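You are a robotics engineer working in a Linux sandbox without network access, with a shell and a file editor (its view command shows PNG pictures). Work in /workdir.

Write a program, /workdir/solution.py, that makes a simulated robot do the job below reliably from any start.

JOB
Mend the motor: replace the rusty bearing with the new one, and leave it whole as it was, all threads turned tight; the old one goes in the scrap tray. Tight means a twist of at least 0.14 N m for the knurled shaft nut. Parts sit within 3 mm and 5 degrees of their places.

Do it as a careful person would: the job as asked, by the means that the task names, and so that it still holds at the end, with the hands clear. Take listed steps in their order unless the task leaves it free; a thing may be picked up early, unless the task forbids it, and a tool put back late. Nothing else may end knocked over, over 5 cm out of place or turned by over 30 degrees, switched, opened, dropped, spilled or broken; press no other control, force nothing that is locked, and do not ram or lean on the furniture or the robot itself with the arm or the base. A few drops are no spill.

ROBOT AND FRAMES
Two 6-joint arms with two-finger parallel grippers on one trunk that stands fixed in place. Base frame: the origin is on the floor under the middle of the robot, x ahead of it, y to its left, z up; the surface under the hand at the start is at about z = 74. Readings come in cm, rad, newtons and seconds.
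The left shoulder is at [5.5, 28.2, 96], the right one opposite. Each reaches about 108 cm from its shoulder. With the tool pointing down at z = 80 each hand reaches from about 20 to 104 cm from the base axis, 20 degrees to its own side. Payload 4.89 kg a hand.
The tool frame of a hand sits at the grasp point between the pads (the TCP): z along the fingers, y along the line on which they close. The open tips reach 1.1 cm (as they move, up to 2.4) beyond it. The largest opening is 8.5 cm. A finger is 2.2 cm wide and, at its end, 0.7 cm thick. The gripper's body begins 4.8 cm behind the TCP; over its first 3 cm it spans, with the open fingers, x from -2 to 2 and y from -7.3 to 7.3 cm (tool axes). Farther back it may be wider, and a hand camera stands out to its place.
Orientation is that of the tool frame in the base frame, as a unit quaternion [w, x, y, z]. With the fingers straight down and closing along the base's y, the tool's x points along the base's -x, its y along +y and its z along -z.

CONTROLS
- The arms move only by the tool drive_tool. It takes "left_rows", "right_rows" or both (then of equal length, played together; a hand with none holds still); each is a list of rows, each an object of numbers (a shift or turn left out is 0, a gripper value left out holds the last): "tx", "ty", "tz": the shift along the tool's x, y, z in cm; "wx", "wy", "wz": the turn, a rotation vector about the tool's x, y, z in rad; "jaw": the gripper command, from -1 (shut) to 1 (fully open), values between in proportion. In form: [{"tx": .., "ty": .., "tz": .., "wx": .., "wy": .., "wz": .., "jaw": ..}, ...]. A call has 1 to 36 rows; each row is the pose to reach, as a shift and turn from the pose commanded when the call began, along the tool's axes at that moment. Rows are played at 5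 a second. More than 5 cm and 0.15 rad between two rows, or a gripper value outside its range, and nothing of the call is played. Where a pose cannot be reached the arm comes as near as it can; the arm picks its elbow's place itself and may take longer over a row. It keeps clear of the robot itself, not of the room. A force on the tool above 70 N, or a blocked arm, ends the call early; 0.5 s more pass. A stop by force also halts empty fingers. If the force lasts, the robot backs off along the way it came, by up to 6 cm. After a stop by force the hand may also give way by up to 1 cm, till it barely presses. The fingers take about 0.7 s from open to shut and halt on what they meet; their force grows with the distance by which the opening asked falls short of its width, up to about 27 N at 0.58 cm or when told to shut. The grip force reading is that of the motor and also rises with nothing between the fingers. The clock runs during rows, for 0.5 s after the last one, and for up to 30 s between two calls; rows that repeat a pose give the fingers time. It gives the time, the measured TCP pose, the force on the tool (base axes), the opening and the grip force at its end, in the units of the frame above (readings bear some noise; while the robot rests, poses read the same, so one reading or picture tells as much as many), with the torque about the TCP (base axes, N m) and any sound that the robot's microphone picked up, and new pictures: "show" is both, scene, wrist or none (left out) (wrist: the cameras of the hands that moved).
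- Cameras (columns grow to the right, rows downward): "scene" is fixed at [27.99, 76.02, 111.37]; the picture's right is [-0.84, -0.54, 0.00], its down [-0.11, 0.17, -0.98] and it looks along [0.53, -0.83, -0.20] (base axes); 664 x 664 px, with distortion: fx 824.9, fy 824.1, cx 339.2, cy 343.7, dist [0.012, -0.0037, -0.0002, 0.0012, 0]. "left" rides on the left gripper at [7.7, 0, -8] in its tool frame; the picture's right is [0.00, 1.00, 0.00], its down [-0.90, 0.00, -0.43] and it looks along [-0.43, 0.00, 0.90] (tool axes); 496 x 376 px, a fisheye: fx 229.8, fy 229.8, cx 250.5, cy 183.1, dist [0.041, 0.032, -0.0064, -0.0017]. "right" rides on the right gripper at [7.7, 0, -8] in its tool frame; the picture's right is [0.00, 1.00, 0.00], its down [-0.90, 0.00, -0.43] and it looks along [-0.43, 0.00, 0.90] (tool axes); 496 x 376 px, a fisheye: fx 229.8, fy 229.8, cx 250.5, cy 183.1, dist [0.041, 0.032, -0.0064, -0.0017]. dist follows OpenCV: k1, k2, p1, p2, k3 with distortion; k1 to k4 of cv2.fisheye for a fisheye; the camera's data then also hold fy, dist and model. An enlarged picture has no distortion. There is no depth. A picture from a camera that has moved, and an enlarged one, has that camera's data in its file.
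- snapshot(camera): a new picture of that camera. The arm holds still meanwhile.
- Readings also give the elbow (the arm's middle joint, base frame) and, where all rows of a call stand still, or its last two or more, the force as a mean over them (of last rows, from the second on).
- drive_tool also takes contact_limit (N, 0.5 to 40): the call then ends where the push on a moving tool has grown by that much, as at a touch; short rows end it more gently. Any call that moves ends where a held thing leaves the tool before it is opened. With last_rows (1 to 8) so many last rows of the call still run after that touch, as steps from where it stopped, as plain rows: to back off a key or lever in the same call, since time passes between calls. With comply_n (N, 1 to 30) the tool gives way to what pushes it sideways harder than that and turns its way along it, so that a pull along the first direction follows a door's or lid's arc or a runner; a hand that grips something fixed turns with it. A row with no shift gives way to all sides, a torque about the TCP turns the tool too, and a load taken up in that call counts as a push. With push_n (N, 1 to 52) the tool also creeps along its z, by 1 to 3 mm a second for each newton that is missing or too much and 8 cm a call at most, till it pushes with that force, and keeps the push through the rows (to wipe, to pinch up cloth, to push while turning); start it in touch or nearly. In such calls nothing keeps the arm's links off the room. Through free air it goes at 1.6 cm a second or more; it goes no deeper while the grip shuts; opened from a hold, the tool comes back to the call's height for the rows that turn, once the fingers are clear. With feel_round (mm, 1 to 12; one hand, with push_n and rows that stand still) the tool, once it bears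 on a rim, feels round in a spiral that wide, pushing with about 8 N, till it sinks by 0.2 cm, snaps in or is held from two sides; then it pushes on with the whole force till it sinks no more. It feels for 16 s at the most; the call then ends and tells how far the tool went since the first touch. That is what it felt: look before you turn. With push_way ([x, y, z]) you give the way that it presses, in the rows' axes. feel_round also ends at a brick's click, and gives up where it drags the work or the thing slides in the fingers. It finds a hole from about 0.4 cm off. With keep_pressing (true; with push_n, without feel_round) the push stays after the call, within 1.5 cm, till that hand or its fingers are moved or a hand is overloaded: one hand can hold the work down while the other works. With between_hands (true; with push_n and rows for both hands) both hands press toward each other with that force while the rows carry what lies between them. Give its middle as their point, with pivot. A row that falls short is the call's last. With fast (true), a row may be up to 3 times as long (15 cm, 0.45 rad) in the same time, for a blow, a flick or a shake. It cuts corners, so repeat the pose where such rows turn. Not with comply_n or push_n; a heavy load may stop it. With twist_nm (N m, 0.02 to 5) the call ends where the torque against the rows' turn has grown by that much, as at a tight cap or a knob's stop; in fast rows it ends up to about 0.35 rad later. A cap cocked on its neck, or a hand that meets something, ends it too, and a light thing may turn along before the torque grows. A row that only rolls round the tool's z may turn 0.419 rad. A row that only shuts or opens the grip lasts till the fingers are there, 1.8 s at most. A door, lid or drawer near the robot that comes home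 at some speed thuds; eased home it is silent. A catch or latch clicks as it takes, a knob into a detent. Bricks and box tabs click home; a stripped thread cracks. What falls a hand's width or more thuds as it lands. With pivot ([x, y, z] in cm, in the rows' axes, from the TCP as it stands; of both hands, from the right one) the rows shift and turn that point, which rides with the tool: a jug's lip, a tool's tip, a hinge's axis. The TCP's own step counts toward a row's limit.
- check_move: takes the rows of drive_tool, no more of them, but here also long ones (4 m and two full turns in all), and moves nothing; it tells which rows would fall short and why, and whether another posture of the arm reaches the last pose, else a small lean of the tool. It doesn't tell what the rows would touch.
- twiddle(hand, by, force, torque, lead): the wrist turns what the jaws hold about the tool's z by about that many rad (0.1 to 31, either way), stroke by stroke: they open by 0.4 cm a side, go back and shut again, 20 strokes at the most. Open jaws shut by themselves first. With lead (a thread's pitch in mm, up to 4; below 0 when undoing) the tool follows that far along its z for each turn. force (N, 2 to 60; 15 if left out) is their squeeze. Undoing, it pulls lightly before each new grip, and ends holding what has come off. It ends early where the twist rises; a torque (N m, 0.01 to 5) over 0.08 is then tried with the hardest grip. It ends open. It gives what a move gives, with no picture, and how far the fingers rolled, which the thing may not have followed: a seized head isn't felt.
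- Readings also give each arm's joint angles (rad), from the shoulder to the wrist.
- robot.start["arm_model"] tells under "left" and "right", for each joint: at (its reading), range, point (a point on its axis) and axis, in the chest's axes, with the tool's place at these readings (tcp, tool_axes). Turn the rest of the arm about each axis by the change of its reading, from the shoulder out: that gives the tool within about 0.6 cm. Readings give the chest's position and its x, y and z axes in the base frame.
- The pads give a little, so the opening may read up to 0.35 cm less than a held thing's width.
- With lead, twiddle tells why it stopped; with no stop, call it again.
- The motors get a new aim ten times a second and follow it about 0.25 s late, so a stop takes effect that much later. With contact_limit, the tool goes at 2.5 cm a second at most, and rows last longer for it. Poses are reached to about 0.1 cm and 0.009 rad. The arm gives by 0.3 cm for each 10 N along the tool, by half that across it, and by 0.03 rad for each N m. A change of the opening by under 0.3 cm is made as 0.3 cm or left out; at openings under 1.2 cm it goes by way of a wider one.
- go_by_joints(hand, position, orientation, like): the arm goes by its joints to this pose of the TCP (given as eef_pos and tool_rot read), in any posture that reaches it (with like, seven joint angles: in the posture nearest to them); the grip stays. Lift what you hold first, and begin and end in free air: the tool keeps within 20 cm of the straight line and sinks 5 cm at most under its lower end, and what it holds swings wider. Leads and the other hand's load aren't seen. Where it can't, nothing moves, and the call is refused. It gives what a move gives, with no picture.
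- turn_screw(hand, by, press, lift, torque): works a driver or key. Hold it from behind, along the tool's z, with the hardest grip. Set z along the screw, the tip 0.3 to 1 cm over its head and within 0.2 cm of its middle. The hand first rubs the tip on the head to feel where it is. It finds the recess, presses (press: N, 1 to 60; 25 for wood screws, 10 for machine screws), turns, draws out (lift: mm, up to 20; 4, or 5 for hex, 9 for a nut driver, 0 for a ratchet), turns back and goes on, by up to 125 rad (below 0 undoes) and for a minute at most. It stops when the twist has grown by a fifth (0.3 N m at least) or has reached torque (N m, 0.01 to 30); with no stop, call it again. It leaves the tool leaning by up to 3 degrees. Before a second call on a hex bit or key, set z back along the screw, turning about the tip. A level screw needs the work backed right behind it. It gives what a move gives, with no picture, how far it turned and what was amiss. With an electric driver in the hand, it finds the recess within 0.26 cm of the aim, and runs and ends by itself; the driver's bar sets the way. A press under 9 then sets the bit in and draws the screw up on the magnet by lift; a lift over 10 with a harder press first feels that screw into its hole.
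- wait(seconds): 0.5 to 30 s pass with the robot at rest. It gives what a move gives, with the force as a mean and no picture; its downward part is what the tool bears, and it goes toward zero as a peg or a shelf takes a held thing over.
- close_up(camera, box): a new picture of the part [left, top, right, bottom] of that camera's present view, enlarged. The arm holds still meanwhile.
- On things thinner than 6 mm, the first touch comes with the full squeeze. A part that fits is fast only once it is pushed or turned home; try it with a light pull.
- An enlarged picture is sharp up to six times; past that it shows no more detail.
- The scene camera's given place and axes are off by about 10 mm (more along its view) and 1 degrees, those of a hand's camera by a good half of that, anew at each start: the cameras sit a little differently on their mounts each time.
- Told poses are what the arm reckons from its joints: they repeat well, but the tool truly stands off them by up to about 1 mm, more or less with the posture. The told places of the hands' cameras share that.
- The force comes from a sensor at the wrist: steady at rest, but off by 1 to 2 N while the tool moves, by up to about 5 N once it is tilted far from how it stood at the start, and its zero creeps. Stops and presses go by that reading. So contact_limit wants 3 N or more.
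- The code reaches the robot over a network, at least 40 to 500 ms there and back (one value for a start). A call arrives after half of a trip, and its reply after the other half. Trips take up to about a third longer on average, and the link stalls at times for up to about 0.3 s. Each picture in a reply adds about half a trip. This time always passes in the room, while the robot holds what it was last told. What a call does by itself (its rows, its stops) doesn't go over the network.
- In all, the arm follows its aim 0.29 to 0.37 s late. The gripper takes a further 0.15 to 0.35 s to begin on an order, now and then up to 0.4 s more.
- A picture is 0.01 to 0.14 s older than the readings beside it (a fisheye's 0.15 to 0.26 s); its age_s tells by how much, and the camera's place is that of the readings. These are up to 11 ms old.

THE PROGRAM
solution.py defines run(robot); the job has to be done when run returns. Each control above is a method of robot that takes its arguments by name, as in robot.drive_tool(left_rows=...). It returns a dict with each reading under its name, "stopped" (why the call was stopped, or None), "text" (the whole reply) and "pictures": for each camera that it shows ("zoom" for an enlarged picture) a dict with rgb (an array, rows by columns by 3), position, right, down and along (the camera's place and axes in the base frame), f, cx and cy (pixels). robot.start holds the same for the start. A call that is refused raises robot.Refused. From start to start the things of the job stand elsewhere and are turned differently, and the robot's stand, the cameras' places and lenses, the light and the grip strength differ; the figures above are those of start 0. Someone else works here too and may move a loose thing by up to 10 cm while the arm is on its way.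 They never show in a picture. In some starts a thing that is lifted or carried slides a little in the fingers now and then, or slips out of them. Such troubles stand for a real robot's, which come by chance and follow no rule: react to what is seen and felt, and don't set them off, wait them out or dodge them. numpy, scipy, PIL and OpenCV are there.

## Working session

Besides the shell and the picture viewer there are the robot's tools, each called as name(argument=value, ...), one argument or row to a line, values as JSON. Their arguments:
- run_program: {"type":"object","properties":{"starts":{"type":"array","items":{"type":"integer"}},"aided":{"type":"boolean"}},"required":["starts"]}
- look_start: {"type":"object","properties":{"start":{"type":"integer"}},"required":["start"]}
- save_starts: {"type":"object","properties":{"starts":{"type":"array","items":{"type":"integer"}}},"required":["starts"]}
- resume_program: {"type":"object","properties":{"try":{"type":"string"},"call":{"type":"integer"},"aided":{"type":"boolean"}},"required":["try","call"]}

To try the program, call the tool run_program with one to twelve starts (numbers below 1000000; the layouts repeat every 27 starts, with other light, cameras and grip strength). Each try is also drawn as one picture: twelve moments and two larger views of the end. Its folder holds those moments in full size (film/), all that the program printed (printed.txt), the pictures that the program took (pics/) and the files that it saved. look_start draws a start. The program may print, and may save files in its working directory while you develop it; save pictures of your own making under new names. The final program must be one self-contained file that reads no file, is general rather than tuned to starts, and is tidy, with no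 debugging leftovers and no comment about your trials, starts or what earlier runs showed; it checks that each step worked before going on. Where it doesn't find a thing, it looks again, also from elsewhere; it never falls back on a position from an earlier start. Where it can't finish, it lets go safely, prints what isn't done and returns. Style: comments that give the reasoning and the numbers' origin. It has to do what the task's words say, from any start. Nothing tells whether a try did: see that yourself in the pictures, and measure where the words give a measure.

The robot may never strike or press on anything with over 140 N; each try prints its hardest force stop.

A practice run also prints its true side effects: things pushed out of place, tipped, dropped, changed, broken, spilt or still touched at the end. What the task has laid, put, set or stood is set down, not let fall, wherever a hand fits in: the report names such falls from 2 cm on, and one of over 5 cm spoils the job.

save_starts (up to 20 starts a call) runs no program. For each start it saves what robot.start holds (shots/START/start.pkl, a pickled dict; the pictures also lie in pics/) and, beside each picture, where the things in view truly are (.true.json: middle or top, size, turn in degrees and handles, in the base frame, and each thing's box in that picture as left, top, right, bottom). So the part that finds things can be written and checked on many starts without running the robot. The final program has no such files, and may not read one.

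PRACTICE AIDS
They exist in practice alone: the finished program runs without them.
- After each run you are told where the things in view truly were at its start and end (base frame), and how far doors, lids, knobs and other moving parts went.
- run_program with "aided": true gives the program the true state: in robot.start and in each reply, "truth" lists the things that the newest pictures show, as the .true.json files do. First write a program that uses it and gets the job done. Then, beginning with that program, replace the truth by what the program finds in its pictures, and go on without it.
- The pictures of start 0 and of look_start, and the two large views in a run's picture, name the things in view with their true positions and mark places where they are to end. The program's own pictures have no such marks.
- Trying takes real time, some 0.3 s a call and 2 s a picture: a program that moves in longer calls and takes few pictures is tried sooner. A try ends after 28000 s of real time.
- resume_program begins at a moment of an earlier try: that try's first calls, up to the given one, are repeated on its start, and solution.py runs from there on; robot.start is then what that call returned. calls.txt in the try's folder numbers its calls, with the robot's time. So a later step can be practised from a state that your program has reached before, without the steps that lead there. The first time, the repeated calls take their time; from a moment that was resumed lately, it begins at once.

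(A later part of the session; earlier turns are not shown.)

run_program(
  starts=[200,201,202,203,204,205,206,207,208,209,210,211],
)

```text
start 200: the program ran to its end; ended at 640 s after 322 calls; force stops 0; side effects: none; picture: runs/024_start200/film.png
truly, at the start (base frame, cm): new bearing middle [68.0, -12.3, 74.5], turned -164.0 degrees; motor bell middle [80.5, 7.5, 80.0], turned -90.0 degrees; long propeller middle [80.5, 7.5, 82.4], turned -90.0 degrees; knurled shaft nut middle [80.5, 7.5, 83.7], turned -90.0 degrees; spinner cap middle [80.5, 7.5, 85.6], turned -90.0 degrees; mend scrap top [80.5, -22.5, 74.4], turned -90.0 degrees; scrap tray middle [80.5, -22.5, 75.4], turned -90.0 degrees; round cell middle [64.5, -46.5, 78.1], turned 90.0 degrees; round cell middle [69.5, -46.5, 78.1], turned 90.0 degrees; round cell middle [64.5, -51.5, 78.1], turned 90.0 degrees; round cell middle [69.5, -51.5, 78.1], turned 90.0 degrees; round cell middle [64.5, -56.5, 78.1], turned 90.0 degrees
truly, at the end (base frame, cm): new bearing middle [80.5, 7.5, 80.7], turned -159.0 degrees; motor bell middle [80.5, 7.5, 80.0], turned -90.0 degrees; long propeller middle [80.5, 7.5, 82.4], turned -90.0 degrees; knurled shaft nut middle [80.5, 7.5, 83.7], turned -113.0 degrees; spinner cap middle [80.5, 7.5, 85.6], turned -90.0 degrees; rusty bearing middle [81.2, -21.0, 74.9], turned -118.0 degrees; mend scrap top [80.5, -22.5, 74.4], turned -90.0 degrees; round cell middle [64.5, -46.5, 78.1], turned 90.0 degrees; round cell middle [64.5, -51.5, 78.1], turned 90.0 degrees; round cell middle [69.5, -46.5, 78.1], turned 90.0 degrees; round cell middle [64.5, -56.5, 78.1], turned 90.0 degrees; round cell middle [69.5, -51.5, 78.1],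 turned 90.0 degrees; round cell middle [69.5, -56.5, 78.1], turned 90.0 degrees; round cell middle [64.5, -61.5, 78.1], turned 90.0 degrees; cell holder middle [67.0, -54.0, 75.1], turned -90.0 degrees; round cell middle [69.5, -61.5, 78.1], turned 90.0 degrees
Looking for the new bearing.
Done: find the motor, the new bearing and the tray
Done: take off the spinner cap
Done: take off the shaft nut
Done: take off the propeller
Done: take off the motor bell
Done: put the rusty bearing in the tray
Done: put on the new bearing
Done: put on the motor bell
Done: put on the propeller
The nut is tight at 0.28 N m.
Done: put on the shaft nut
Done: put on the spinner cap
Done: set the propeller as it was

start 201: the program ran to its end; ended at 634 s after 326 calls; force stops 0; side effects: none; picture: runs/024_start201/film.png
truly, at the start (base frame, cm): new bearing middle [80.2, 19.9, 74.5], turned 141.0 degrees; motor bell middle [85.5, 7.5, 80.0], turned -90.0 degrees; long propeller middle [85.5, 7.5, 82.4], turned -90.0 degrees; knurled shaft nut middle [85.5, 7.5, 83.7], turned -90.0 degrees; spinner cap middle [85.5, 7.5, 85.6], turned -90.0 degrees; mend scrap top [85.5, -22.5, 74.4], turned -90.0 degrees; round cell middle [69.5, -46.5, 78.1], turned 90.0 degrees; round cell middle [74.5, -46.5, 78.1], turned 90.0 degrees; scrap tray middle [85.5, -22.5, 75.4], turned -90.0 degrees; round cell middle [69.5, -51.5, 78.1], turned 90.0 degrees
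truly, at the end (base frame, cm): new bearing middle [85.5, 7.5, 80.7], turned 156.0 degrees; motor bell middle [85.5, 7.5, 80.0], turned -90.0 degrees; long propeller middle [85.5, 7.5, 82.4], turned -90.0 degrees; knurled shaft nut middle [85.5, 7.5, 83.7], turned -114.0 degrees; spinner cap middle [85.5, 7.5, 85.6], turned -91.0 degrees; rusty bearing middle [84.3, -21.4, 74.9], turned -119.0 degrees; mend scrap top [85.5, -22.5, 74.4], turned -90.0 degrees; round cell middle [69.5, -46.5, 78.1], turned 90.0 degrees; round cell middle [69.5, -51.5, 78.1], turned 90.0 degrees; round cell middle [69.5, -56.5, 78.1], turned 90.0 degrees; round cell middle [74.5, -46.5, 78.1], turned 90.0 degrees; round cell middle [74.5, -51.5, 78.1], turned 90.0 degrees; round cell middle [69.5, -61.5, 78.1], turned 90.0 degrees; cell holder middle [72.0, -54.0, 75.1], turned -90.0 degrees; round cell middle [74.5, -56.5, 78.1], turned 90.0 degrees; round cell middle [74.5, -61.5, 78.1], turned 90.0 degrees
Looking for the new bearing.
Done: find the motor, the new bearing and the tray
Done: take off the spinner cap
Done: take off the shaft nut
Done: take off the propeller
Done: take off the motor bell
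Done: put the rusty bearing in the tray
Done: put on the new bearing
Done: put on the motor bell
Done: put on the propeller
The nut is tight at 0.36 N m.
Done: put on the shaft nut
Done: put on the spinner cap
Done: set the propeller as it was

start 202: the program ran to its end; ended at 843 s after 369 calls; force stops 0; side effects: none; picture: runs/024_start202/film.png
truly, at the start (base frame, cm): new bearing middle [78.6, -22.7, 74.5], turned 118.0 degrees; motor bell middle [85.5, 7.5, 80.0], turned -90.0 degrees; long propeller middle [85.5, 7.5, 82.4], turned -90.0 degrees; knurled shaft nut middle [85.5, 7.5, 83.7], turned -90.0 degrees; spinner cap middle [85.5, 7.5, 85.6], turned -90.0 degrees; mend scrap top [87.2, -7.5, 74.4], turned -178.0 degrees; round cell middle [69.5, -46.5, 78.1], turned 90.0 degrees; round cell middle [74.5, -46.5, 78.1], turned 90.0 degrees; round cell middle [69.5, -51.5, 78.1], turned 90.0 degrees
truly, at the end (base frame, cm): new bearing middle [85.5, 7.5, 80.7], turned 113.0 degrees; motor bell middle [85.5, 7.5, 80.0], turned -90.0 degrees; long propeller middle [85.4, 7.5, 82.4], turned -90.0 degrees; knurled shaft nut middle [85.5, 7.5, 83.7], turned -116.0 degrees; spinner cap middle [85.5, 7.5, 85.6], turned -90.0 degrees; rusty bearing middle [86.7, -8.5, 74.9], turned -90.0 degrees; mend scrap top [87.2, -7.5, 74.4], turned -178.0 degrees; round cell middle [69.5, -46.5, 78.1], turned 90.0 degrees; round cell middle [69.5, -56.5, 78.1], turned 90.0 degrees; round cell middle [74.5, -46.5, 78.1], turned 90.0 degrees; round cell middle [74.5, -51.5, 78.1], turned 90.0 degrees; round cell middle [69.5, -61.5, 78.1], turned 90.0 degrees; cell holder middle [72.0, -54.0, 75.1], turned -90.0 degrees; round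 cell middle [74.5, -61.5, 78.1], turned 90.0 degrees; red tape gun middle [64.9, 67.2, 76.9], turned 5.0 degrees
Looking for the new bearing.
Done: find the motor, the new bearing and the tray
Done: take off the spinner cap
Trying again: the shaft nut slipped out of the fingers.
Done: take off the shaft nut
Done: take off the propeller
Done: take off the motor bell
Done: put the rusty bearing in the tray
Done: put on the new bearing
Done: put on the motor bell
Done: put on the propeller
The nut is tight at 0.36 N m.
Done: put on the shaft nut
Done: put on the spinner cap
Done: set the propeller as it was

start 203: the program ran to its end; ended at 705 s after 315 calls; force stops 0; side effects: none; picture: runs/024_start203/film.png
truly, at the start (base frame, cm): new bearing middle [67.5, -4.1, 74.5], turned 143.0 degrees; motor bell middle [80.5, 17.5, 80.0], turned -90.0 degrees; long propeller middle [80.5, 17.5, 82.4], turned -90.0 degrees; knurled shaft nut middle [80.5, 17.5, 83.7], turned -90.0 degrees; spinner cap middle [80.5, 17.5, 85.6], turned -90.0 degrees; mend scrap top [70.8, 7.9, 74.4], turned -162.0 degrees; round cell middle [64.5, -36.5, 78.1], turned 90.0 degrees; round cell middle [69.5, -36.5, 78.1], turned 90.0 degrees; round cell middle [64.5, -41.5, 78.1], turned 90.0 degrees; scrap tray middle [70.8, 7.9, 75.4], turned -162.0 degrees
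truly, at the end (base frame, cm): new bearing middle [80.5, 17.5, 80.7], turned -172.0 degrees; motor bell middle [80.5, 17.5, 80.0], turned -91.0 degrees; long propeller middle [80.5, 17.5, 82.4], turned -90.0 degrees; knurled shaft nut middle [80.5, 17.5, 83.7], turned -114.0 degrees; spinner cap middle [80.5, 17.5, 85.6], turned -90.0 degrees; rusty bearing middle [71.0, 7.5, 74.9], turned -89.0 degrees; mend scrap top [70.8, 7.9, 74.4], turned -162.0 degrees; round cell middle [64.5, -41.5, 78.1], turned 90.0 degrees; round cell middle [64.5, -46.5, 78.1], turned 90.0 degrees; round cell middle [64.5, -36.5, 78.1], turned 90.0 degrees; round cell middle [64.5, -51.5, 78.1], turned 90.0 degrees; round cell middle [69.5, -41.5, 78.1], turned 90.0 degrees; round cell middle [69.5, -46.5, 78.1], turned 90.0 degrees; round cell middle [69.5, -36.5, 78.1], turned 90.0 degrees; cell holder middle [67.0, -44.0, 75.1], turned -90.0 degrees; round cell middle [69.5, -51.5, 78.1], turned 90.0 degrees
Looking for the new bearing.
Done: find the motor, the new bearing and the tray
Done: take off the spinner cap
Done: take off the shaft nut
Done: take off the propeller
Done: take off the motor bell
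Done: put the rusty bearing in the tray
Done: put on the new bearing
Done: put on the motor bell
Done: put on the propeller
The nut is tight at 0.37 N m.
Done: put on the shaft nut
Done: put on the spinner cap
Done: set the propeller as it was

start 204: the program ran to its end; ended at 725 s after 336 calls; force stops 0; side effects: none; picture: runs/024_start204/film.png
truly, at the start (base frame, cm): new bearing middle [85.5, 6.9, 74.5], turned -27.0 degrees; motor bell middle [90.5, 17.5, 80.0], turned -90.0 degrees; long propeller middle [90.5, 17.5, 82.4], turned -90.0 degrees; knurled shaft nut middle [90.5, 17.5, 83.7], turned -90.0 degrees; spinner cap middle [90.5, 17.5, 85.6], turned -90.0 degrees; mend scrap top [90.5, -12.5, 74.4], turned -90.0 degrees; round cell middle [74.5, -36.5, 78.1], turned 90.0 degrees
truly, at the end (base frame, cm): new bearing middle [90.5, 17.5, 80.7], turned -22.0 degrees; motor bell middle [90.5, 17.5, 80.0], turned -90.0 degrees; long propeller middle [90.5, 17.5, 82.4], turned -90.0 degrees; knurled shaft nut middle [90.5, 17.5, 83.7], turned -113.0 degrees; spinner cap middle [90.5, 17.5, 85.6], turned -89.0 degrees; rusty bearing middle [91.0, -11.6, 74.9], turned -103.0 degrees; mend scrap top [90.5, -12.5, 74.4], turned -90.0 degrees; round cell middle [74.5, -41.5, 78.1], turned 90.0 degrees; round cell middle [74.5, -46.5, 78.1], turned 90.0 degrees; round cell middle [74.5, -36.5, 78.1], turned 90.0 degrees; round cell middle [74.5, -51.5, 78.1], turned 90.0 degrees; round cell middle [79.5, -41.5, 78.1], turned 90.0 degrees; round cell middle [79.5, -46.5, 78.1], turned 90.0 degrees; round cell middle [79.5, -36.5, 78.1], turned 90.0 degrees; cell holder middle [77.0, -44.0, 75.1], turned -90.0 degrees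; round cell middle [79.5, -51.5, 78.1], turned 90.0 degrees
Looking for the new bearing.
Done: find the motor, the new bearing and the tray
Done: take off the spinner cap
Done: take off the shaft nut
Done: take off the propeller
Done: take off the motor bell
Done: put the rusty bearing in the tray
Done: put on the new bearing
Looking for the motor bell.
Done: put on the motor bell
Done: put on the propeller
The nut is tight at 0.30 N m.
Done: put on the shaft nut
Done: put on the spinner cap
Done: set the propeller as it was

start 205: the program ran to its end; ended at 629 s after 315 calls; force stops 0; side effects: none; picture: runs/024_start205/film.png
truly, at the start (base frame, cm): new bearing middle [81.0, 8.3, 74.5], turned 82.0 degrees; motor bell middle [85.5, 22.5, 80.0], turned -90.0 degrees; long propeller middle [85.5, 22.5, 82.4], turned -90.0 degrees; knurled shaft nut middle [85.5, 22.5, 83.7], turned -90.0 degrees; spinner cap middle [85.5, 22.5, 85.6], turned -90.0 degrees; mend scrap top [85.5, -7.5, 74.4], turned -90.0 degrees; round cell middle [69.5, -31.5, 78.1], turned 90.0 degrees; round cell middle [74.5, -31.5, 78.1], turned 90.0 degrees; round cell middle [69.5, -36.5, 78.1], turned 90.0 degrees; round cell middle [74.5, -36.5, 78.1], turned 90.0 degrees; scrap tray middle [85.5, -7.5, 75.4], turned -90.0 degrees; round cell middle [69.5, -41.5, 78.1], turned 90.0 degrees; cell holder middle [72.0, -39.0, 75.1], turned -90.0 degrees; round cell middle [74.5, -41.5, 78.1], turned 90.0 degrees; round cell middle [69.5, -46.5, 78.1], turned 90.0 degrees; round cell middle [74.5, -46.5, 78.1], turned 90.0 degrees
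truly, at the end (base frame, cm): new bearing middle [85.5, 22.5, 80.7], turned 81.0 degrees; motor bell middle [85.5, 22.5, 80.0], turned -90.0 degrees; long propeller middle [85.5, 22.5, 82.4], turned -90.0 degrees; knurled shaft nut middle [85.5, 22.5, 83.7], turned -114.0 degrees; spinner cap middle [85.5, 22.5, 85.6], turned -91.0 degrees; rusty bearing middle [85.8, -6.5, 74.9], turned -90.0 degrees; mend scrap top [85.5, -7.5, 74.4], turned -90.0 degrees; round cell middle [69.5, -41.5, 78.1], turned 90.0 degrees; round cell middle [69.5, -46.5, 78.1], turned 90.0 degrees; round cell middle [69.5, -36.5, 78.1], turned 90.0 degrees; round cell middle [69.5, -31.5, 78.1], turned 90.0 degrees; round cell middle [74.5, -41.5, 78.1], turned 90.0 degrees; round cell middle [74.5, -46.5, 78.1], turned 90.0 degrees; round cell middle [74.5, -36.5, 78.1], turned 90.0 degrees; cell holder middle [72.0, -39.0, 75.1], turned -90.0 degrees; round cell middle [74.5, -31.5, 78.1], turned 90.0 degrees
Looking for the new bearing.
Done: find the motor, the new bearing and the tray
Done: take off the spinner cap
Done: take off the shaft nut
Done: take off the propeller
Done: take off the motor bell
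Done: put the rusty bearing in the tray
Done: put on the new bearing
Done: put on the motor bell
Done: put on the propeller
The nut is tight at 0.30 N m.
Done: put on the shaft nut
Done: put on the spinner cap
Done: set the propeller as it was

start 206: the program ran to its end; ended at 719 s after 323 calls; force stops 0; side effects: none; picture: runs/024_start206/film.png
truly, at the start (base frame, cm): new bearing middle [65.7, -4.6, 74.5], turned 113.0 degrees; motor bell middle [80.5, 7.5, 80.0], turned -90.0 degrees; long propeller middle [80.5, 7.5, 82.4], turned -90.0 degrees; knurled shaft nut middle [80.5, 7.5, 83.7], turned -90.0 degrees; spinner cap middle [80.5, 7.5, 85.6], turned -90.0 degrees; mend scrap top [80.5, -22.5, 74.4], turned -90.0 degrees; round cell middle [64.5, -46.5, 78.1], turned 90.0 degrees; round cell middle [69.5, -46.5, 78.1], turned 90.0 degrees; scrap tray middle [80.5, -22.5, 75.4], turned -90.0 degrees; round cell middle [64.5, -51.5, 78.1], turned 90.0 degrees; round cell middle [69.5, -51.5, 78.1], turned 90.0 degrees; round cell middle [64.5, -56.5, 78.1], turned 90.0 degrees; round cell middle [69.5, -56.5, 78.1], turned 90.0 degrees; cell holder middle [67.0, -54.0, 75.1], turned -90.0 degrees; round cell middle [64.5, -61.5, 78.1], turned 90.0 degrees; round cell middle [69.5, -61.5, 78.1], turned 90.0 degrees
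truly, at the end (base frame, cm): new bearing middle [80.5, 7.5, 80.7], turned 112.0 degrees; motor bell middle [80.5, 7.5, 80.0], turned -91.0 degrees; long propeller middle [80.4, 7.5, 82.4], turned -90.0 degrees; knurled shaft nut middle [80.5, 7.5, 83.7], turned -114.0 degrees; spinner cap middle [80.5, 7.5, 85.6], turned -90.0 degrees; rusty bearing middle [80.6, -20.9, 74.9], turned -119.0 degrees; mend scrap top [80.5, -22.5, 74.4], turned -90.0 degrees; round cell middle [64.5, -46.5, 78.1], turned 90.0 degrees; round cell middle [64.5, -51.5, 78.1], turned 90.0 degrees; round cell middle [69.5, -46.5, 78.1], turned 90.0 degrees; round cell middle [64.5, -56.5, 78.1], turned 90.0 degrees; round cell middle [69.5, -51.5, 78.1], turned 90.0 degrees; round cell middle [69.5, -56.5, 78.1], turned 90.0 degrees; round cell middle [64.5, -61.5, 78.1], turned 90.0 degrees; cell holder middle [67.0, -54.0, 75.1], turned -90.0 degrees; round cell middle [69.5, -61.5, 78.1], turned 90.0 degrees
Looking for the new bearing.
Done: find the motor, the new bearing and the tray
Done: take off the spinner cap
Done: take off the shaft nut
Done: take off the propeller
Done: take off the motor bell
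Done: put the rusty bearing in the tray
Done: put on the new bearing
Done: put on the motor bell
Done: put on the propeller
The nut is tight at 0.41 N m.
Done: put on the shaft nut
Done: put on the spinner cap
Done: set the propeller as it was

start 207: the program ran to its end; ended at 700 s after 317 calls; force stops 0; side effects: none; picture: runs/024_start207/film.png
truly, at the start (base frame, cm): new bearing middle [79.2, 12.5, 74.5], turned -96.0 degrees; motor bell middle [85.5, 22.5, 80.0], turned -90.0 degrees; long propeller middle [85.5, 22.5, 82.4], turned -90.0 degrees; knurled shaft nut middle [85.5, 22.5, 83.7], turned -90.0 degrees; spinner cap middle [85.5, 22.5, 85.6], turned -90.0 degrees; mend scrap top [81.9, -1.4, 74.4], turned 105.0 degrees; round cell middle [69.5, -31.5, 78.1], turned 90.0 degrees; round cell middle [74.5, -31.5, 78.1], turned 90.0 degrees; round cell middle [69.5, -36.5, 78.1], turned 90.0 degrees; round cell middle [74.5, -36.5, 78.1], turned 90.0 degrees; round cell middle [69.5, -41.5, 78.1], turned 90.0 degrees; cell holder middle [72.0, -39.0, 75.1], turned -90.0 degrees; round cell middle [74.5, -41.5, 78.1], turned 90.0 degrees; scrap tray middle [81.9, -1.4, 75.4], turned 105.0 degrees; round cell middle [69.5, -46.5, 78.1], turned 90.0 degrees
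truly, at the end (base frame, cm): motor bell middle [85.5, 22.5, 80.0], turned -91.0 degrees; long propeller middle [85.5, 22.5, 82.4], turned -90.0 degrees; knurled shaft nut middle [85.5, 22.5, 83.7], turned -113.0 degrees; spinner cap middle [85.5, 22.5, 85.6], turned -100.0 degrees; rusty bearing middle [81.6, -0.5, 74.9], turned -90.0 degrees; mend scrap top [81.9, -1.4, 74.4], turned 105.0 degrees; round cell middle [69.5, -41.5, 78.1], turned 90.0 degrees; round cell middle [69.5, -46.5, 78.1], turned 90.0 degrees; round cell middle [69.5, -36.5, 78.1], turned 90.0 degrees; round cell middle [69.5, -31.5, 78.1], turned 90.0 degrees; round cell middle [74.5, -41.5, 78.1], turned 90.0 degrees; round cell middle [74.5, -46.5, 78.1], turned 90.0 degrees; round cell middle [74.5, -36.5, 78.1], turned 90.0 degrees; cell holder middle [72.0, -39.0, 75.1], turned -90.0 degrees; round cell middle [74.5, -31.5, 78.1], turned 90.0 degrees
Looking for the new bearing.
Done: find the motor, the new bearing and the tray
Done: take off the spinner cap
Done: take off the shaft nut
Done: take off the propeller
Done: take off the motor bell
Done: put the rusty bearing in the tray
Done: put on the new bearing
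Done: put on the motor bell
Done: put on the propeller
The nut is tight at 0.35 N m.
Done: put on the shaft nut
Looking for the spinner cap.
Done: put on the spinner cap
Done: set the propeller as it was

start 208: the program ran to its end; ended at 706 s after 325 calls; force stops 0; side effects: none; picture: runs/024_start208/film.png
truly, at the start (base frame, cm): new bearing middle [77.3, -12.8, 74.5], turned -14.0 degrees; motor bell middle [80.5, 2.5, 80.0], turned -90.0 degrees; long propeller middle [80.5, 2.5, 82.4], turned -90.0 degrees; knurled shaft nut middle [80.5, 2.5, 83.7], turned -90.0 degrees; spinner cap middle [80.5, 2.5, 85.6], turned -90.0 degrees; mend scrap top [80.5, -27.5, 74.4], turned -90.0 degrees
truly, at the end (base frame, cm): new bearing middle [80.5, 2.5, 80.7], turned -23.0 degrees; motor bell middle [80.5, 2.5, 80.0], turned -90.0 degrees; long propeller middle [80.5, 2.5, 82.4], turned -90.0 degrees; knurled shaft nut middle [80.5, 2.5, 83.7], turned -113.0 degrees; spinner cap middle [80.5, 2.5, 85.6], turned -89.0 degrees; rusty bearing middle [80.4, -26.2, 74.9], turned -119.0 degrees; mend scrap top [80.5, -27.5, 74.4], turned -90.0 degrees; round cell middle [64.5, -51.5, 78.1], turned 90.0 degrees; round cell middle [64.5, -56.5, 78.1], turned 90.0 degrees; round cell middle [69.5, -51.5, 78.1], turned 90.0 degrees; round cell middle [69.5, -56.5, 78.1], turned 90.0 degrees; round cell middle [64.5, -61.5, 78.1], turned 90.0 degrees; red tape gun middle [59.9, 62.2, 76.9], turned 5.0 degrees; cell holder middle [67.0, -59.0, 75.1], turned -90.0 degrees; round cell middle [69.5, -61.5, 78.1], turned 90.0 degrees; round cell middle [64.5, -66.5, 78.1], turned 90.0 degrees
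Looking for the new bearing.
Done: find the motor, the new bearing and the tray
Done: take off the spinner cap
Done: take off the shaft nut
Done: take off the propeller
Done: take off the motor bell
Done: put the rusty bearing in the tray
Done: put on the new bearing
Done: put on the motor bell
Done: put on the propeller
The nut is tight at 0.31 N m.
Done: put on the shaft nut
Done: put on the spinner cap
Done: set the propeller as it was

start 209: the program ran to its end; ended at 743 s after 358 calls; force stops 0; side effects: none; picture: runs/024_start209/film.png
truly, at the start (base frame, cm): new bearing middle [81.1, -23.8, 74.5], turned -72.0 degrees; motor bell middle [85.5, 2.5, 80.0], turned -90.0 degrees; long propeller middle [85.5, 2.5, 82.4], turned -90.0 degrees; knurled shaft nut middle [85.5, 2.5, 83.7], turned -90.0 degrees; spinner cap middle [85.5, 2.5, 85.6], turned -90.0 degrees; mend scrap top [81.5, -9.7, 74.4], turned -106.0 degrees; scrap tray middle [81.5, -9.7, 75.4], turned -106.0 degrees; round cell middle [69.5, -51.5, 78.1], turned 90.0 degrees; round cell middle [74.5, -51.5, 78.1], turned 90.0 degrees; round cell middle [69.5, -56.5, 78.1], turned 90.0 degrees; round cell middle [74.5, -56.5, 78.1], turned 90.0 degrees
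truly, at the end (base frame, cm): new bearing middle [85.5, 2.5, 80.7], turned -38.0 degrees; motor bell middle [85.5, 2.5, 80.0], turned -90.0 degrees; long propeller middle [85.5, 2.5, 82.4], turned -91.0 degrees; knurled shaft nut middle [85.5, 2.5, 83.7], turned -114.0 degrees; spinner cap middle [85.5, 2.5, 85.6], turned -91.0 degrees; rusty bearing middle [82.0, -9.5, 74.9], turned -90.0 degrees; mend scrap top [81.5, -9.7, 74.4], turned -106.0 degrees; round cell middle [69.5, -51.5, 78.1], turned 90.0 degrees; round cell middle [69.5, -56.5, 78.1], turned 90.0 degrees; round cell middle [74.5, -51.5, 78.1], turned 90.0 degrees; round cell middle [69.5, -61.5, 78.1], turned 90.0 degrees; red tape gun middle [64.9, 62.2, 76.9], turned 5.0 degrees; round cell middle [74.5, -56.5, 78.1], turned 90.0 degrees; cell holder middle [72.0, -59.0, 75.1], turned -90.0 degrees; round cell middle [74.5, -61.5, 78.1], turned 90.0 degrees; round cell middle [69.5, -66.5, 78.1], turned 90.0 degrees
Looking for the new bearing.
Done: find the motor, the new bearing and the tray
Done: take off the spinner cap
Done: take off the shaft nut
Done: take off the propeller
Done: take off the motor bell
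Done: put the rusty bearing in the tray
Done: put on the new bearing
Done: put on the motor bell
Done: put on the propeller
The nut is tight at 0.30 N m.
Done: put on the shaft nut
Done: put on the spinner cap
Done: set the propeller as it was

start 210: the program ran to its end; ended at 680 s after 322 calls; force stops 0; side effects: none; picture: runs/024_start210/film.png
truly, at the start (base frame, cm): new bearing middle [70.1, 7.9, 74.5], turned -167.0 degrees; motor bell middle [80.5, 7.5, 80.0], turned -90.0 degrees; long propeller middle [80.5, 7.5, 82.4], turned -90.0 degrees; knurled shaft nut middle [80.5, 7.5, 83.7], turned -90.0 degrees; spinner cap middle [80.5, 7.5, 85.6], turned -90.0 degrees; mend scrap top [80.2, -11.8, 74.4], turned 154.0 degrees; round cell middle [64.5, -46.5, 78.1], turned 90.0 degrees; round cell middle [69.5, -46.5, 78.1], turned 90.0 degrees; round cell middle [64.5, -51.5, 78.1], turned 90.0 degrees; scrap tray middle [80.2, -11.8, 75.4], turned 154.0 degrees; round cell middle [69.5, -51.5, 78.1], turned 90.0 degrees
truly, at the end (base frame, cm): motor bell middle [80.5, 7.5, 80.0], turned -90.0 degrees; long propeller middle [80.5, 7.5, 82.4], turned -90.0 degrees; knurled shaft nut middle [80.5, 7.5, 83.7], turned -114.0 degrees; spinner cap middle [80.5, 7.5, 85.6], turned -76.0 degrees; rusty bearing middle [80.3, -13.1, 74.9], turned -90.0 degrees; mend scrap top [80.2, -11.8, 74.4], turned 154.0 degrees; round cell middle [64.5, -46.5, 78.1], turned 90.0 degrees; round cell middle [64.5, -51.5, 78.1], turned 90.0 degrees; round cell middle [69.5, -46.5, 78.1], turned 90.0 degrees; round cell middle [64.5, -56.5, 78.1], turned 90.0 degrees; round cell middle [69.5, -51.5, 78.1], turned 90.0 degrees; round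 cell middle [69.5, -56.5, 78.1], turned 90.0 degrees; round cell middle [64.5, -61.5, 78.1], turned 90.0 degrees; cell holder middle [67.0, -54.0, 75.1], turned -90.0 degrees; round cell middle [69.5, -61.5, 78.1], turned 90.0 degrees; red tape gun middle [59.9, 67.2, 76.9], turned 5.0 degrees
Looking for the new bearing.
Done: find the motor, the new bearing and the tray
Done: take off the spinner cap
Done: take off the shaft nut
Done: take off the propeller
Done: take off the motor bell
Done: put the rusty bearing in the tray
Done: put on the new bearing
Done: put on the motor bell
Done: put on the propeller
The nut is tight at 0.30 N m.
Done: put on the shaft nut
Looking for the spinner cap.
Done: put on the spinner cap
Done: set the propeller as it was

start 211: the program ran to its end; ended at 680 s after 311 calls; force stops 0; side effects: none; picture: runs/024_start211/film.png
truly, at the start (base frame, cm): new bearing middle [76.8, 6.5, 74.5], turned -135.0 degrees; motor bell middle [90.5, 17.5, 80.0], turned -90.0 degrees; long propeller middle [90.5, 17.5, 82.4], turned -90.0 degrees; knurled shaft nut middle [90.5, 17.5, 83.7], turned -90.0 degrees; spinner cap middle [90.5, 17.5, 85.6], turned -90.0 degrees; mend scrap top [78.1, -6.9, 74.4], turned 83.0 degrees; round cell middle [74.5, -36.5, 78.1], turned 90.0 degrees; round cell middle [79.5, -36.5, 78.1], turned 90.0 degrees; round cell middle [74.5, -41.5, 78.1], turned 90.0 degrees; round cell middle [79.5, -41.5, 78.1], turned 90.0 degrees; scrap tray middle [78.1, -6.9, 75.4], turned 83.0 degrees; round cell middle [74.5, -46.5, 78.1], turned 90.0 degrees
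truly, at the end (base frame, cm): new bearing middle [90.5, 17.5, 80.7], turned -136.0 degrees; motor bell middle [90.5, 17.5, 80.0], turned -90.0 degrees; long propeller middle [90.5, 17.5, 82.4], turned -90.0 degrees; knurled shaft nut middle [90.5, 17.5, 83.7], turned -114.0 degrees; spinner cap middle [90.5, 17.5, 85.6], turned -89.0 degrees; rusty bearing middle [78.6, -6.5, 74.9], turned -90.0 degrees; mend scrap top [78.1, -6.9, 74.4], turned 83.0 degrees; round cell middle [74.5, -41.5, 78.1], turned 90.0 degrees; round cell middle [74.5, -46.5, 78.1], turned 90.0 degrees; round cell middle [74.5, -36.5, 78.1], turned 90.0 degrees; round cell middle [74.5, -51.5, 78.1], turned 90.0 degrees; round cell middle [79.5, -41.5, 78.1], turned 90.0 degrees; round cell middle [79.5, -46.5, 78.1], turned 90.0 degrees; round cell middle [79.5, -36.5, 78.1], turned 90.0 degrees; cell holder middle [77.0, -44.0, 75.1], turned -90.0 degrees; round cell middle [79.5, -51.5, 78.1], turned 90.0 degrees
Looking for the new bearing.
Done: find the motor, the new bearing and the tray
Done: take off the spinner cap
Done: take off the shaft nut
Done: take off the propeller
Done: take off the motor bell
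Done: put the rusty bearing in the tray
Done: put on the new bearing
Done: put on the motor bell
Done: put on the propeller
The nut is tight at 0.45 N m.
Done: put on the shaft nut
Done: put on the spinner cap
Done: set the propeller as it was
```

```bash
cd /workdir; ls runs/024_start207/pics | grep -c png; ls runs/024_start207/pics | grep png | tr '\n' ' '; echo; sed -n '1,3p;170,215p' runs/024_start207/calls.txt | cut -c1-130; grep -i -c "snap" runs/024_start2*/calls.txt
```

```text
59
000_left.png 000_right.png 000_scene.png 004_left.png 006_left.png 009_left.png 025_left.png 026_zoom.png 028_zoom.png 031_zoom.png 033_zoom.png 037_zoom.png 040_zoom.png 042_left.png 043_zoom.png 044_zoom.png 047_left.png 050_left.png 052_left.png 053_zoom.png 056_zoom.png 059_zoom.png 068_zoom.png 075_zoom.png 079_zoom.png 145_zoom.png 152_zoom.png 154_zoom.png 162_zoom.png 169_zoom.png 173_zoom.png 180_zoom.png 186_zoom.png 189_zoom.png 197_zoom.png 203_left.png 204_zoom.png 206_zoom.png 213_zoom.png 221_zoom.png 224_zoom.png 230_zoom.png 237_zoom.png 240_zoom.png 246_zoom.png 254_zoom.png 258_zoom.png 263_zoom.png 270_zoom.png 273_zoom.png 338_zoom.png 340_zoom.png 343_left.png 344_zoom.png 345_zoom.png 347_zoom.png 354_zoom.png 361_zoom.png 364_zoom.png 
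1 3.8 s drive_tool
2 7.3 s drive_tool
3 7.6 s snapshot
170 370.0 s close_up
171 372.0 s drive_tool
172 373.4 s drive_tool
173 376.3 s drive_tool
174 377.8 s drive_tool
175 381.3 s drive_tool
176 381.6 s close_up
177 383.1 s drive_tool
178 384.9 s drive_tool
179 391.0 s drive_tool
180 392.5 s drive_tool
181 395.0 s drive_tool
182 396.7 s drive_tool
183 397.0 s close_up
184 400.9 s drive_tool
185 402.8 s drive_tool
186 403.1 s close_up
187 405.4 s drive_tool
188 408.3 s drive_tool
189 409.8 s drive_tool
190 413.7 s drive_tool
191 414.0 s close_up
192 415.8 s drive_tool
193 419.4 s drive_tool
194 428.2 s drive_tool
195 429.8 s drive_tool
196 432.2 s drive_tool
197 434.0 s drive_tool
198 434.3 s close_up
199 438.5 s drive_tool
200 438.8 s close_up
201 441.9 s drive_tool
202 446.3 s drive_tool
203 449.1 s drive_tool
204 450.9 s drive_tool
205 455.0 s drive_tool
206 455.3 s close_up
207 462.5 s drive_tool
208 464.2 s drive_tool
209 473.0 s drive_tool
210 474.5 s drive_tool
211 479.7 s drive_tool
212 481.5 s drive_tool
213 481.8 s close_up
214 486.1 s drive_tool
215 487.9 s drive_tool
runs/024_start200/calls.txt:10
runs/024_start201/calls.txt:9
runs/024_start202/calls.txt:10
runs/024_start203/calls.txt:9
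runs/024_start204/calls.txt:10
runs/024_start205/calls.txt:9
runs/024_start206/calls.txt:9
runs/024_start207/calls.txt:10
runs/024_start208/calls.txt:9
runs/024_start209/calls.txt:10
runs/024_start210/calls.txt:10
runs/024_start211/calls.txt:9
```

View /workdir/runs/024_start207/film.png

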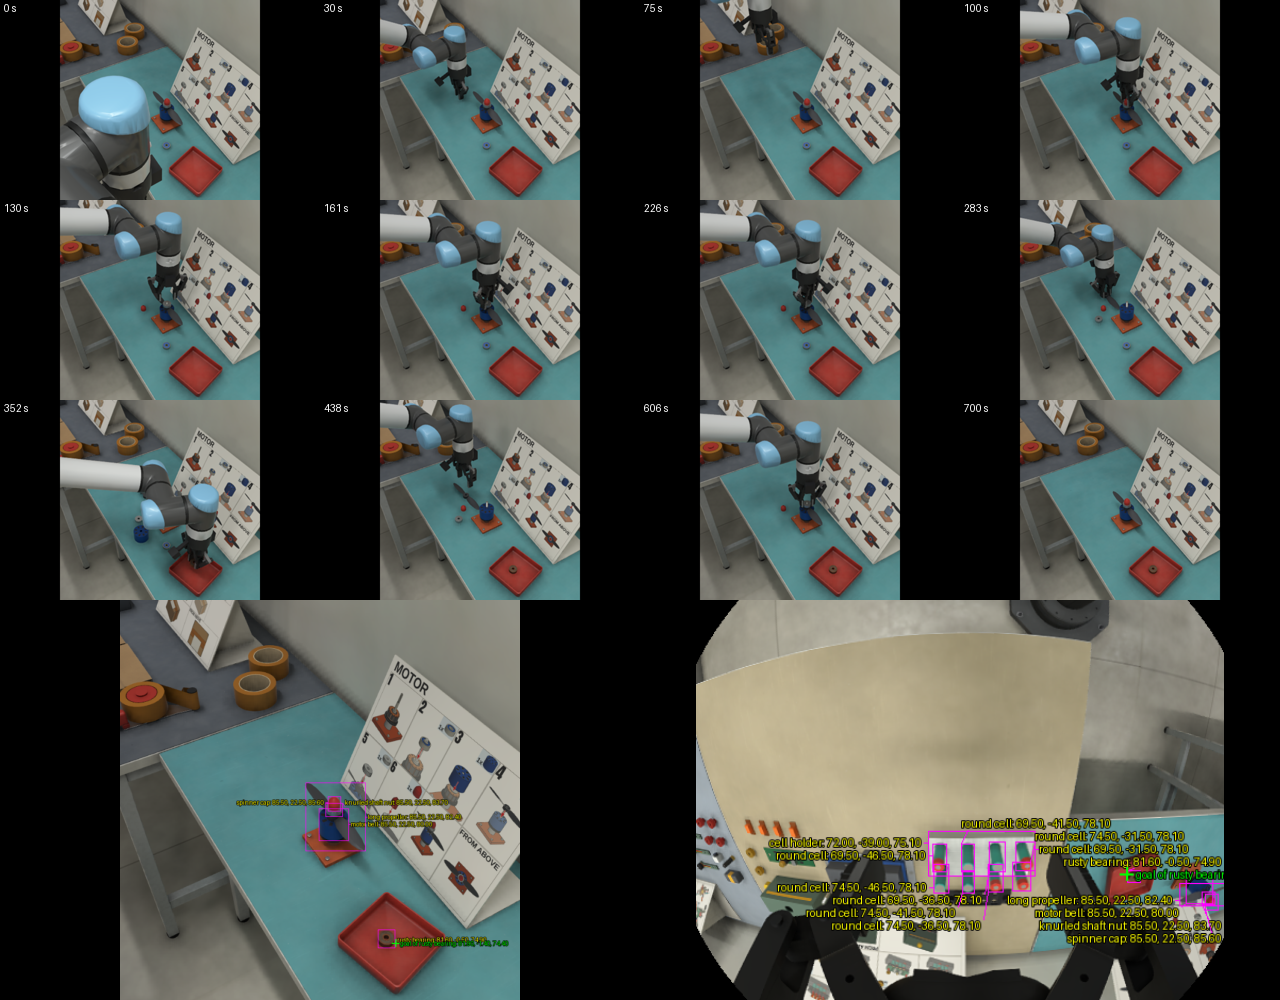

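```bash
cd /workdir; python - <<'E'
import cv2,glob,numpy as np
rows=[]
for s in (207,210):
    fs=sorted(glob.glob(f'runs/024_start{s}/pics/*_zoom.png'))
    fs=[f for f in fs if 200<=int(f.split('/')[-1][:3])<=250][:8]
    ims=[]
    for f in fs:
        im=cv2.resize(cv2.imread(f),(200,200)); cv2.putText(im,f'{s}:'+f.split('/')[-1][:3],(3,14),0,0.5,(0,255,255),1); ims.append(im)
    ims+=[np.zeros((200,200,3),np.uint8)]*(8-len(ims))
    rows.append(np.hstack(ims))
cv2.imwrite('dev/a.png',np.vstack(rows))
E
```

```text
(no output)
```

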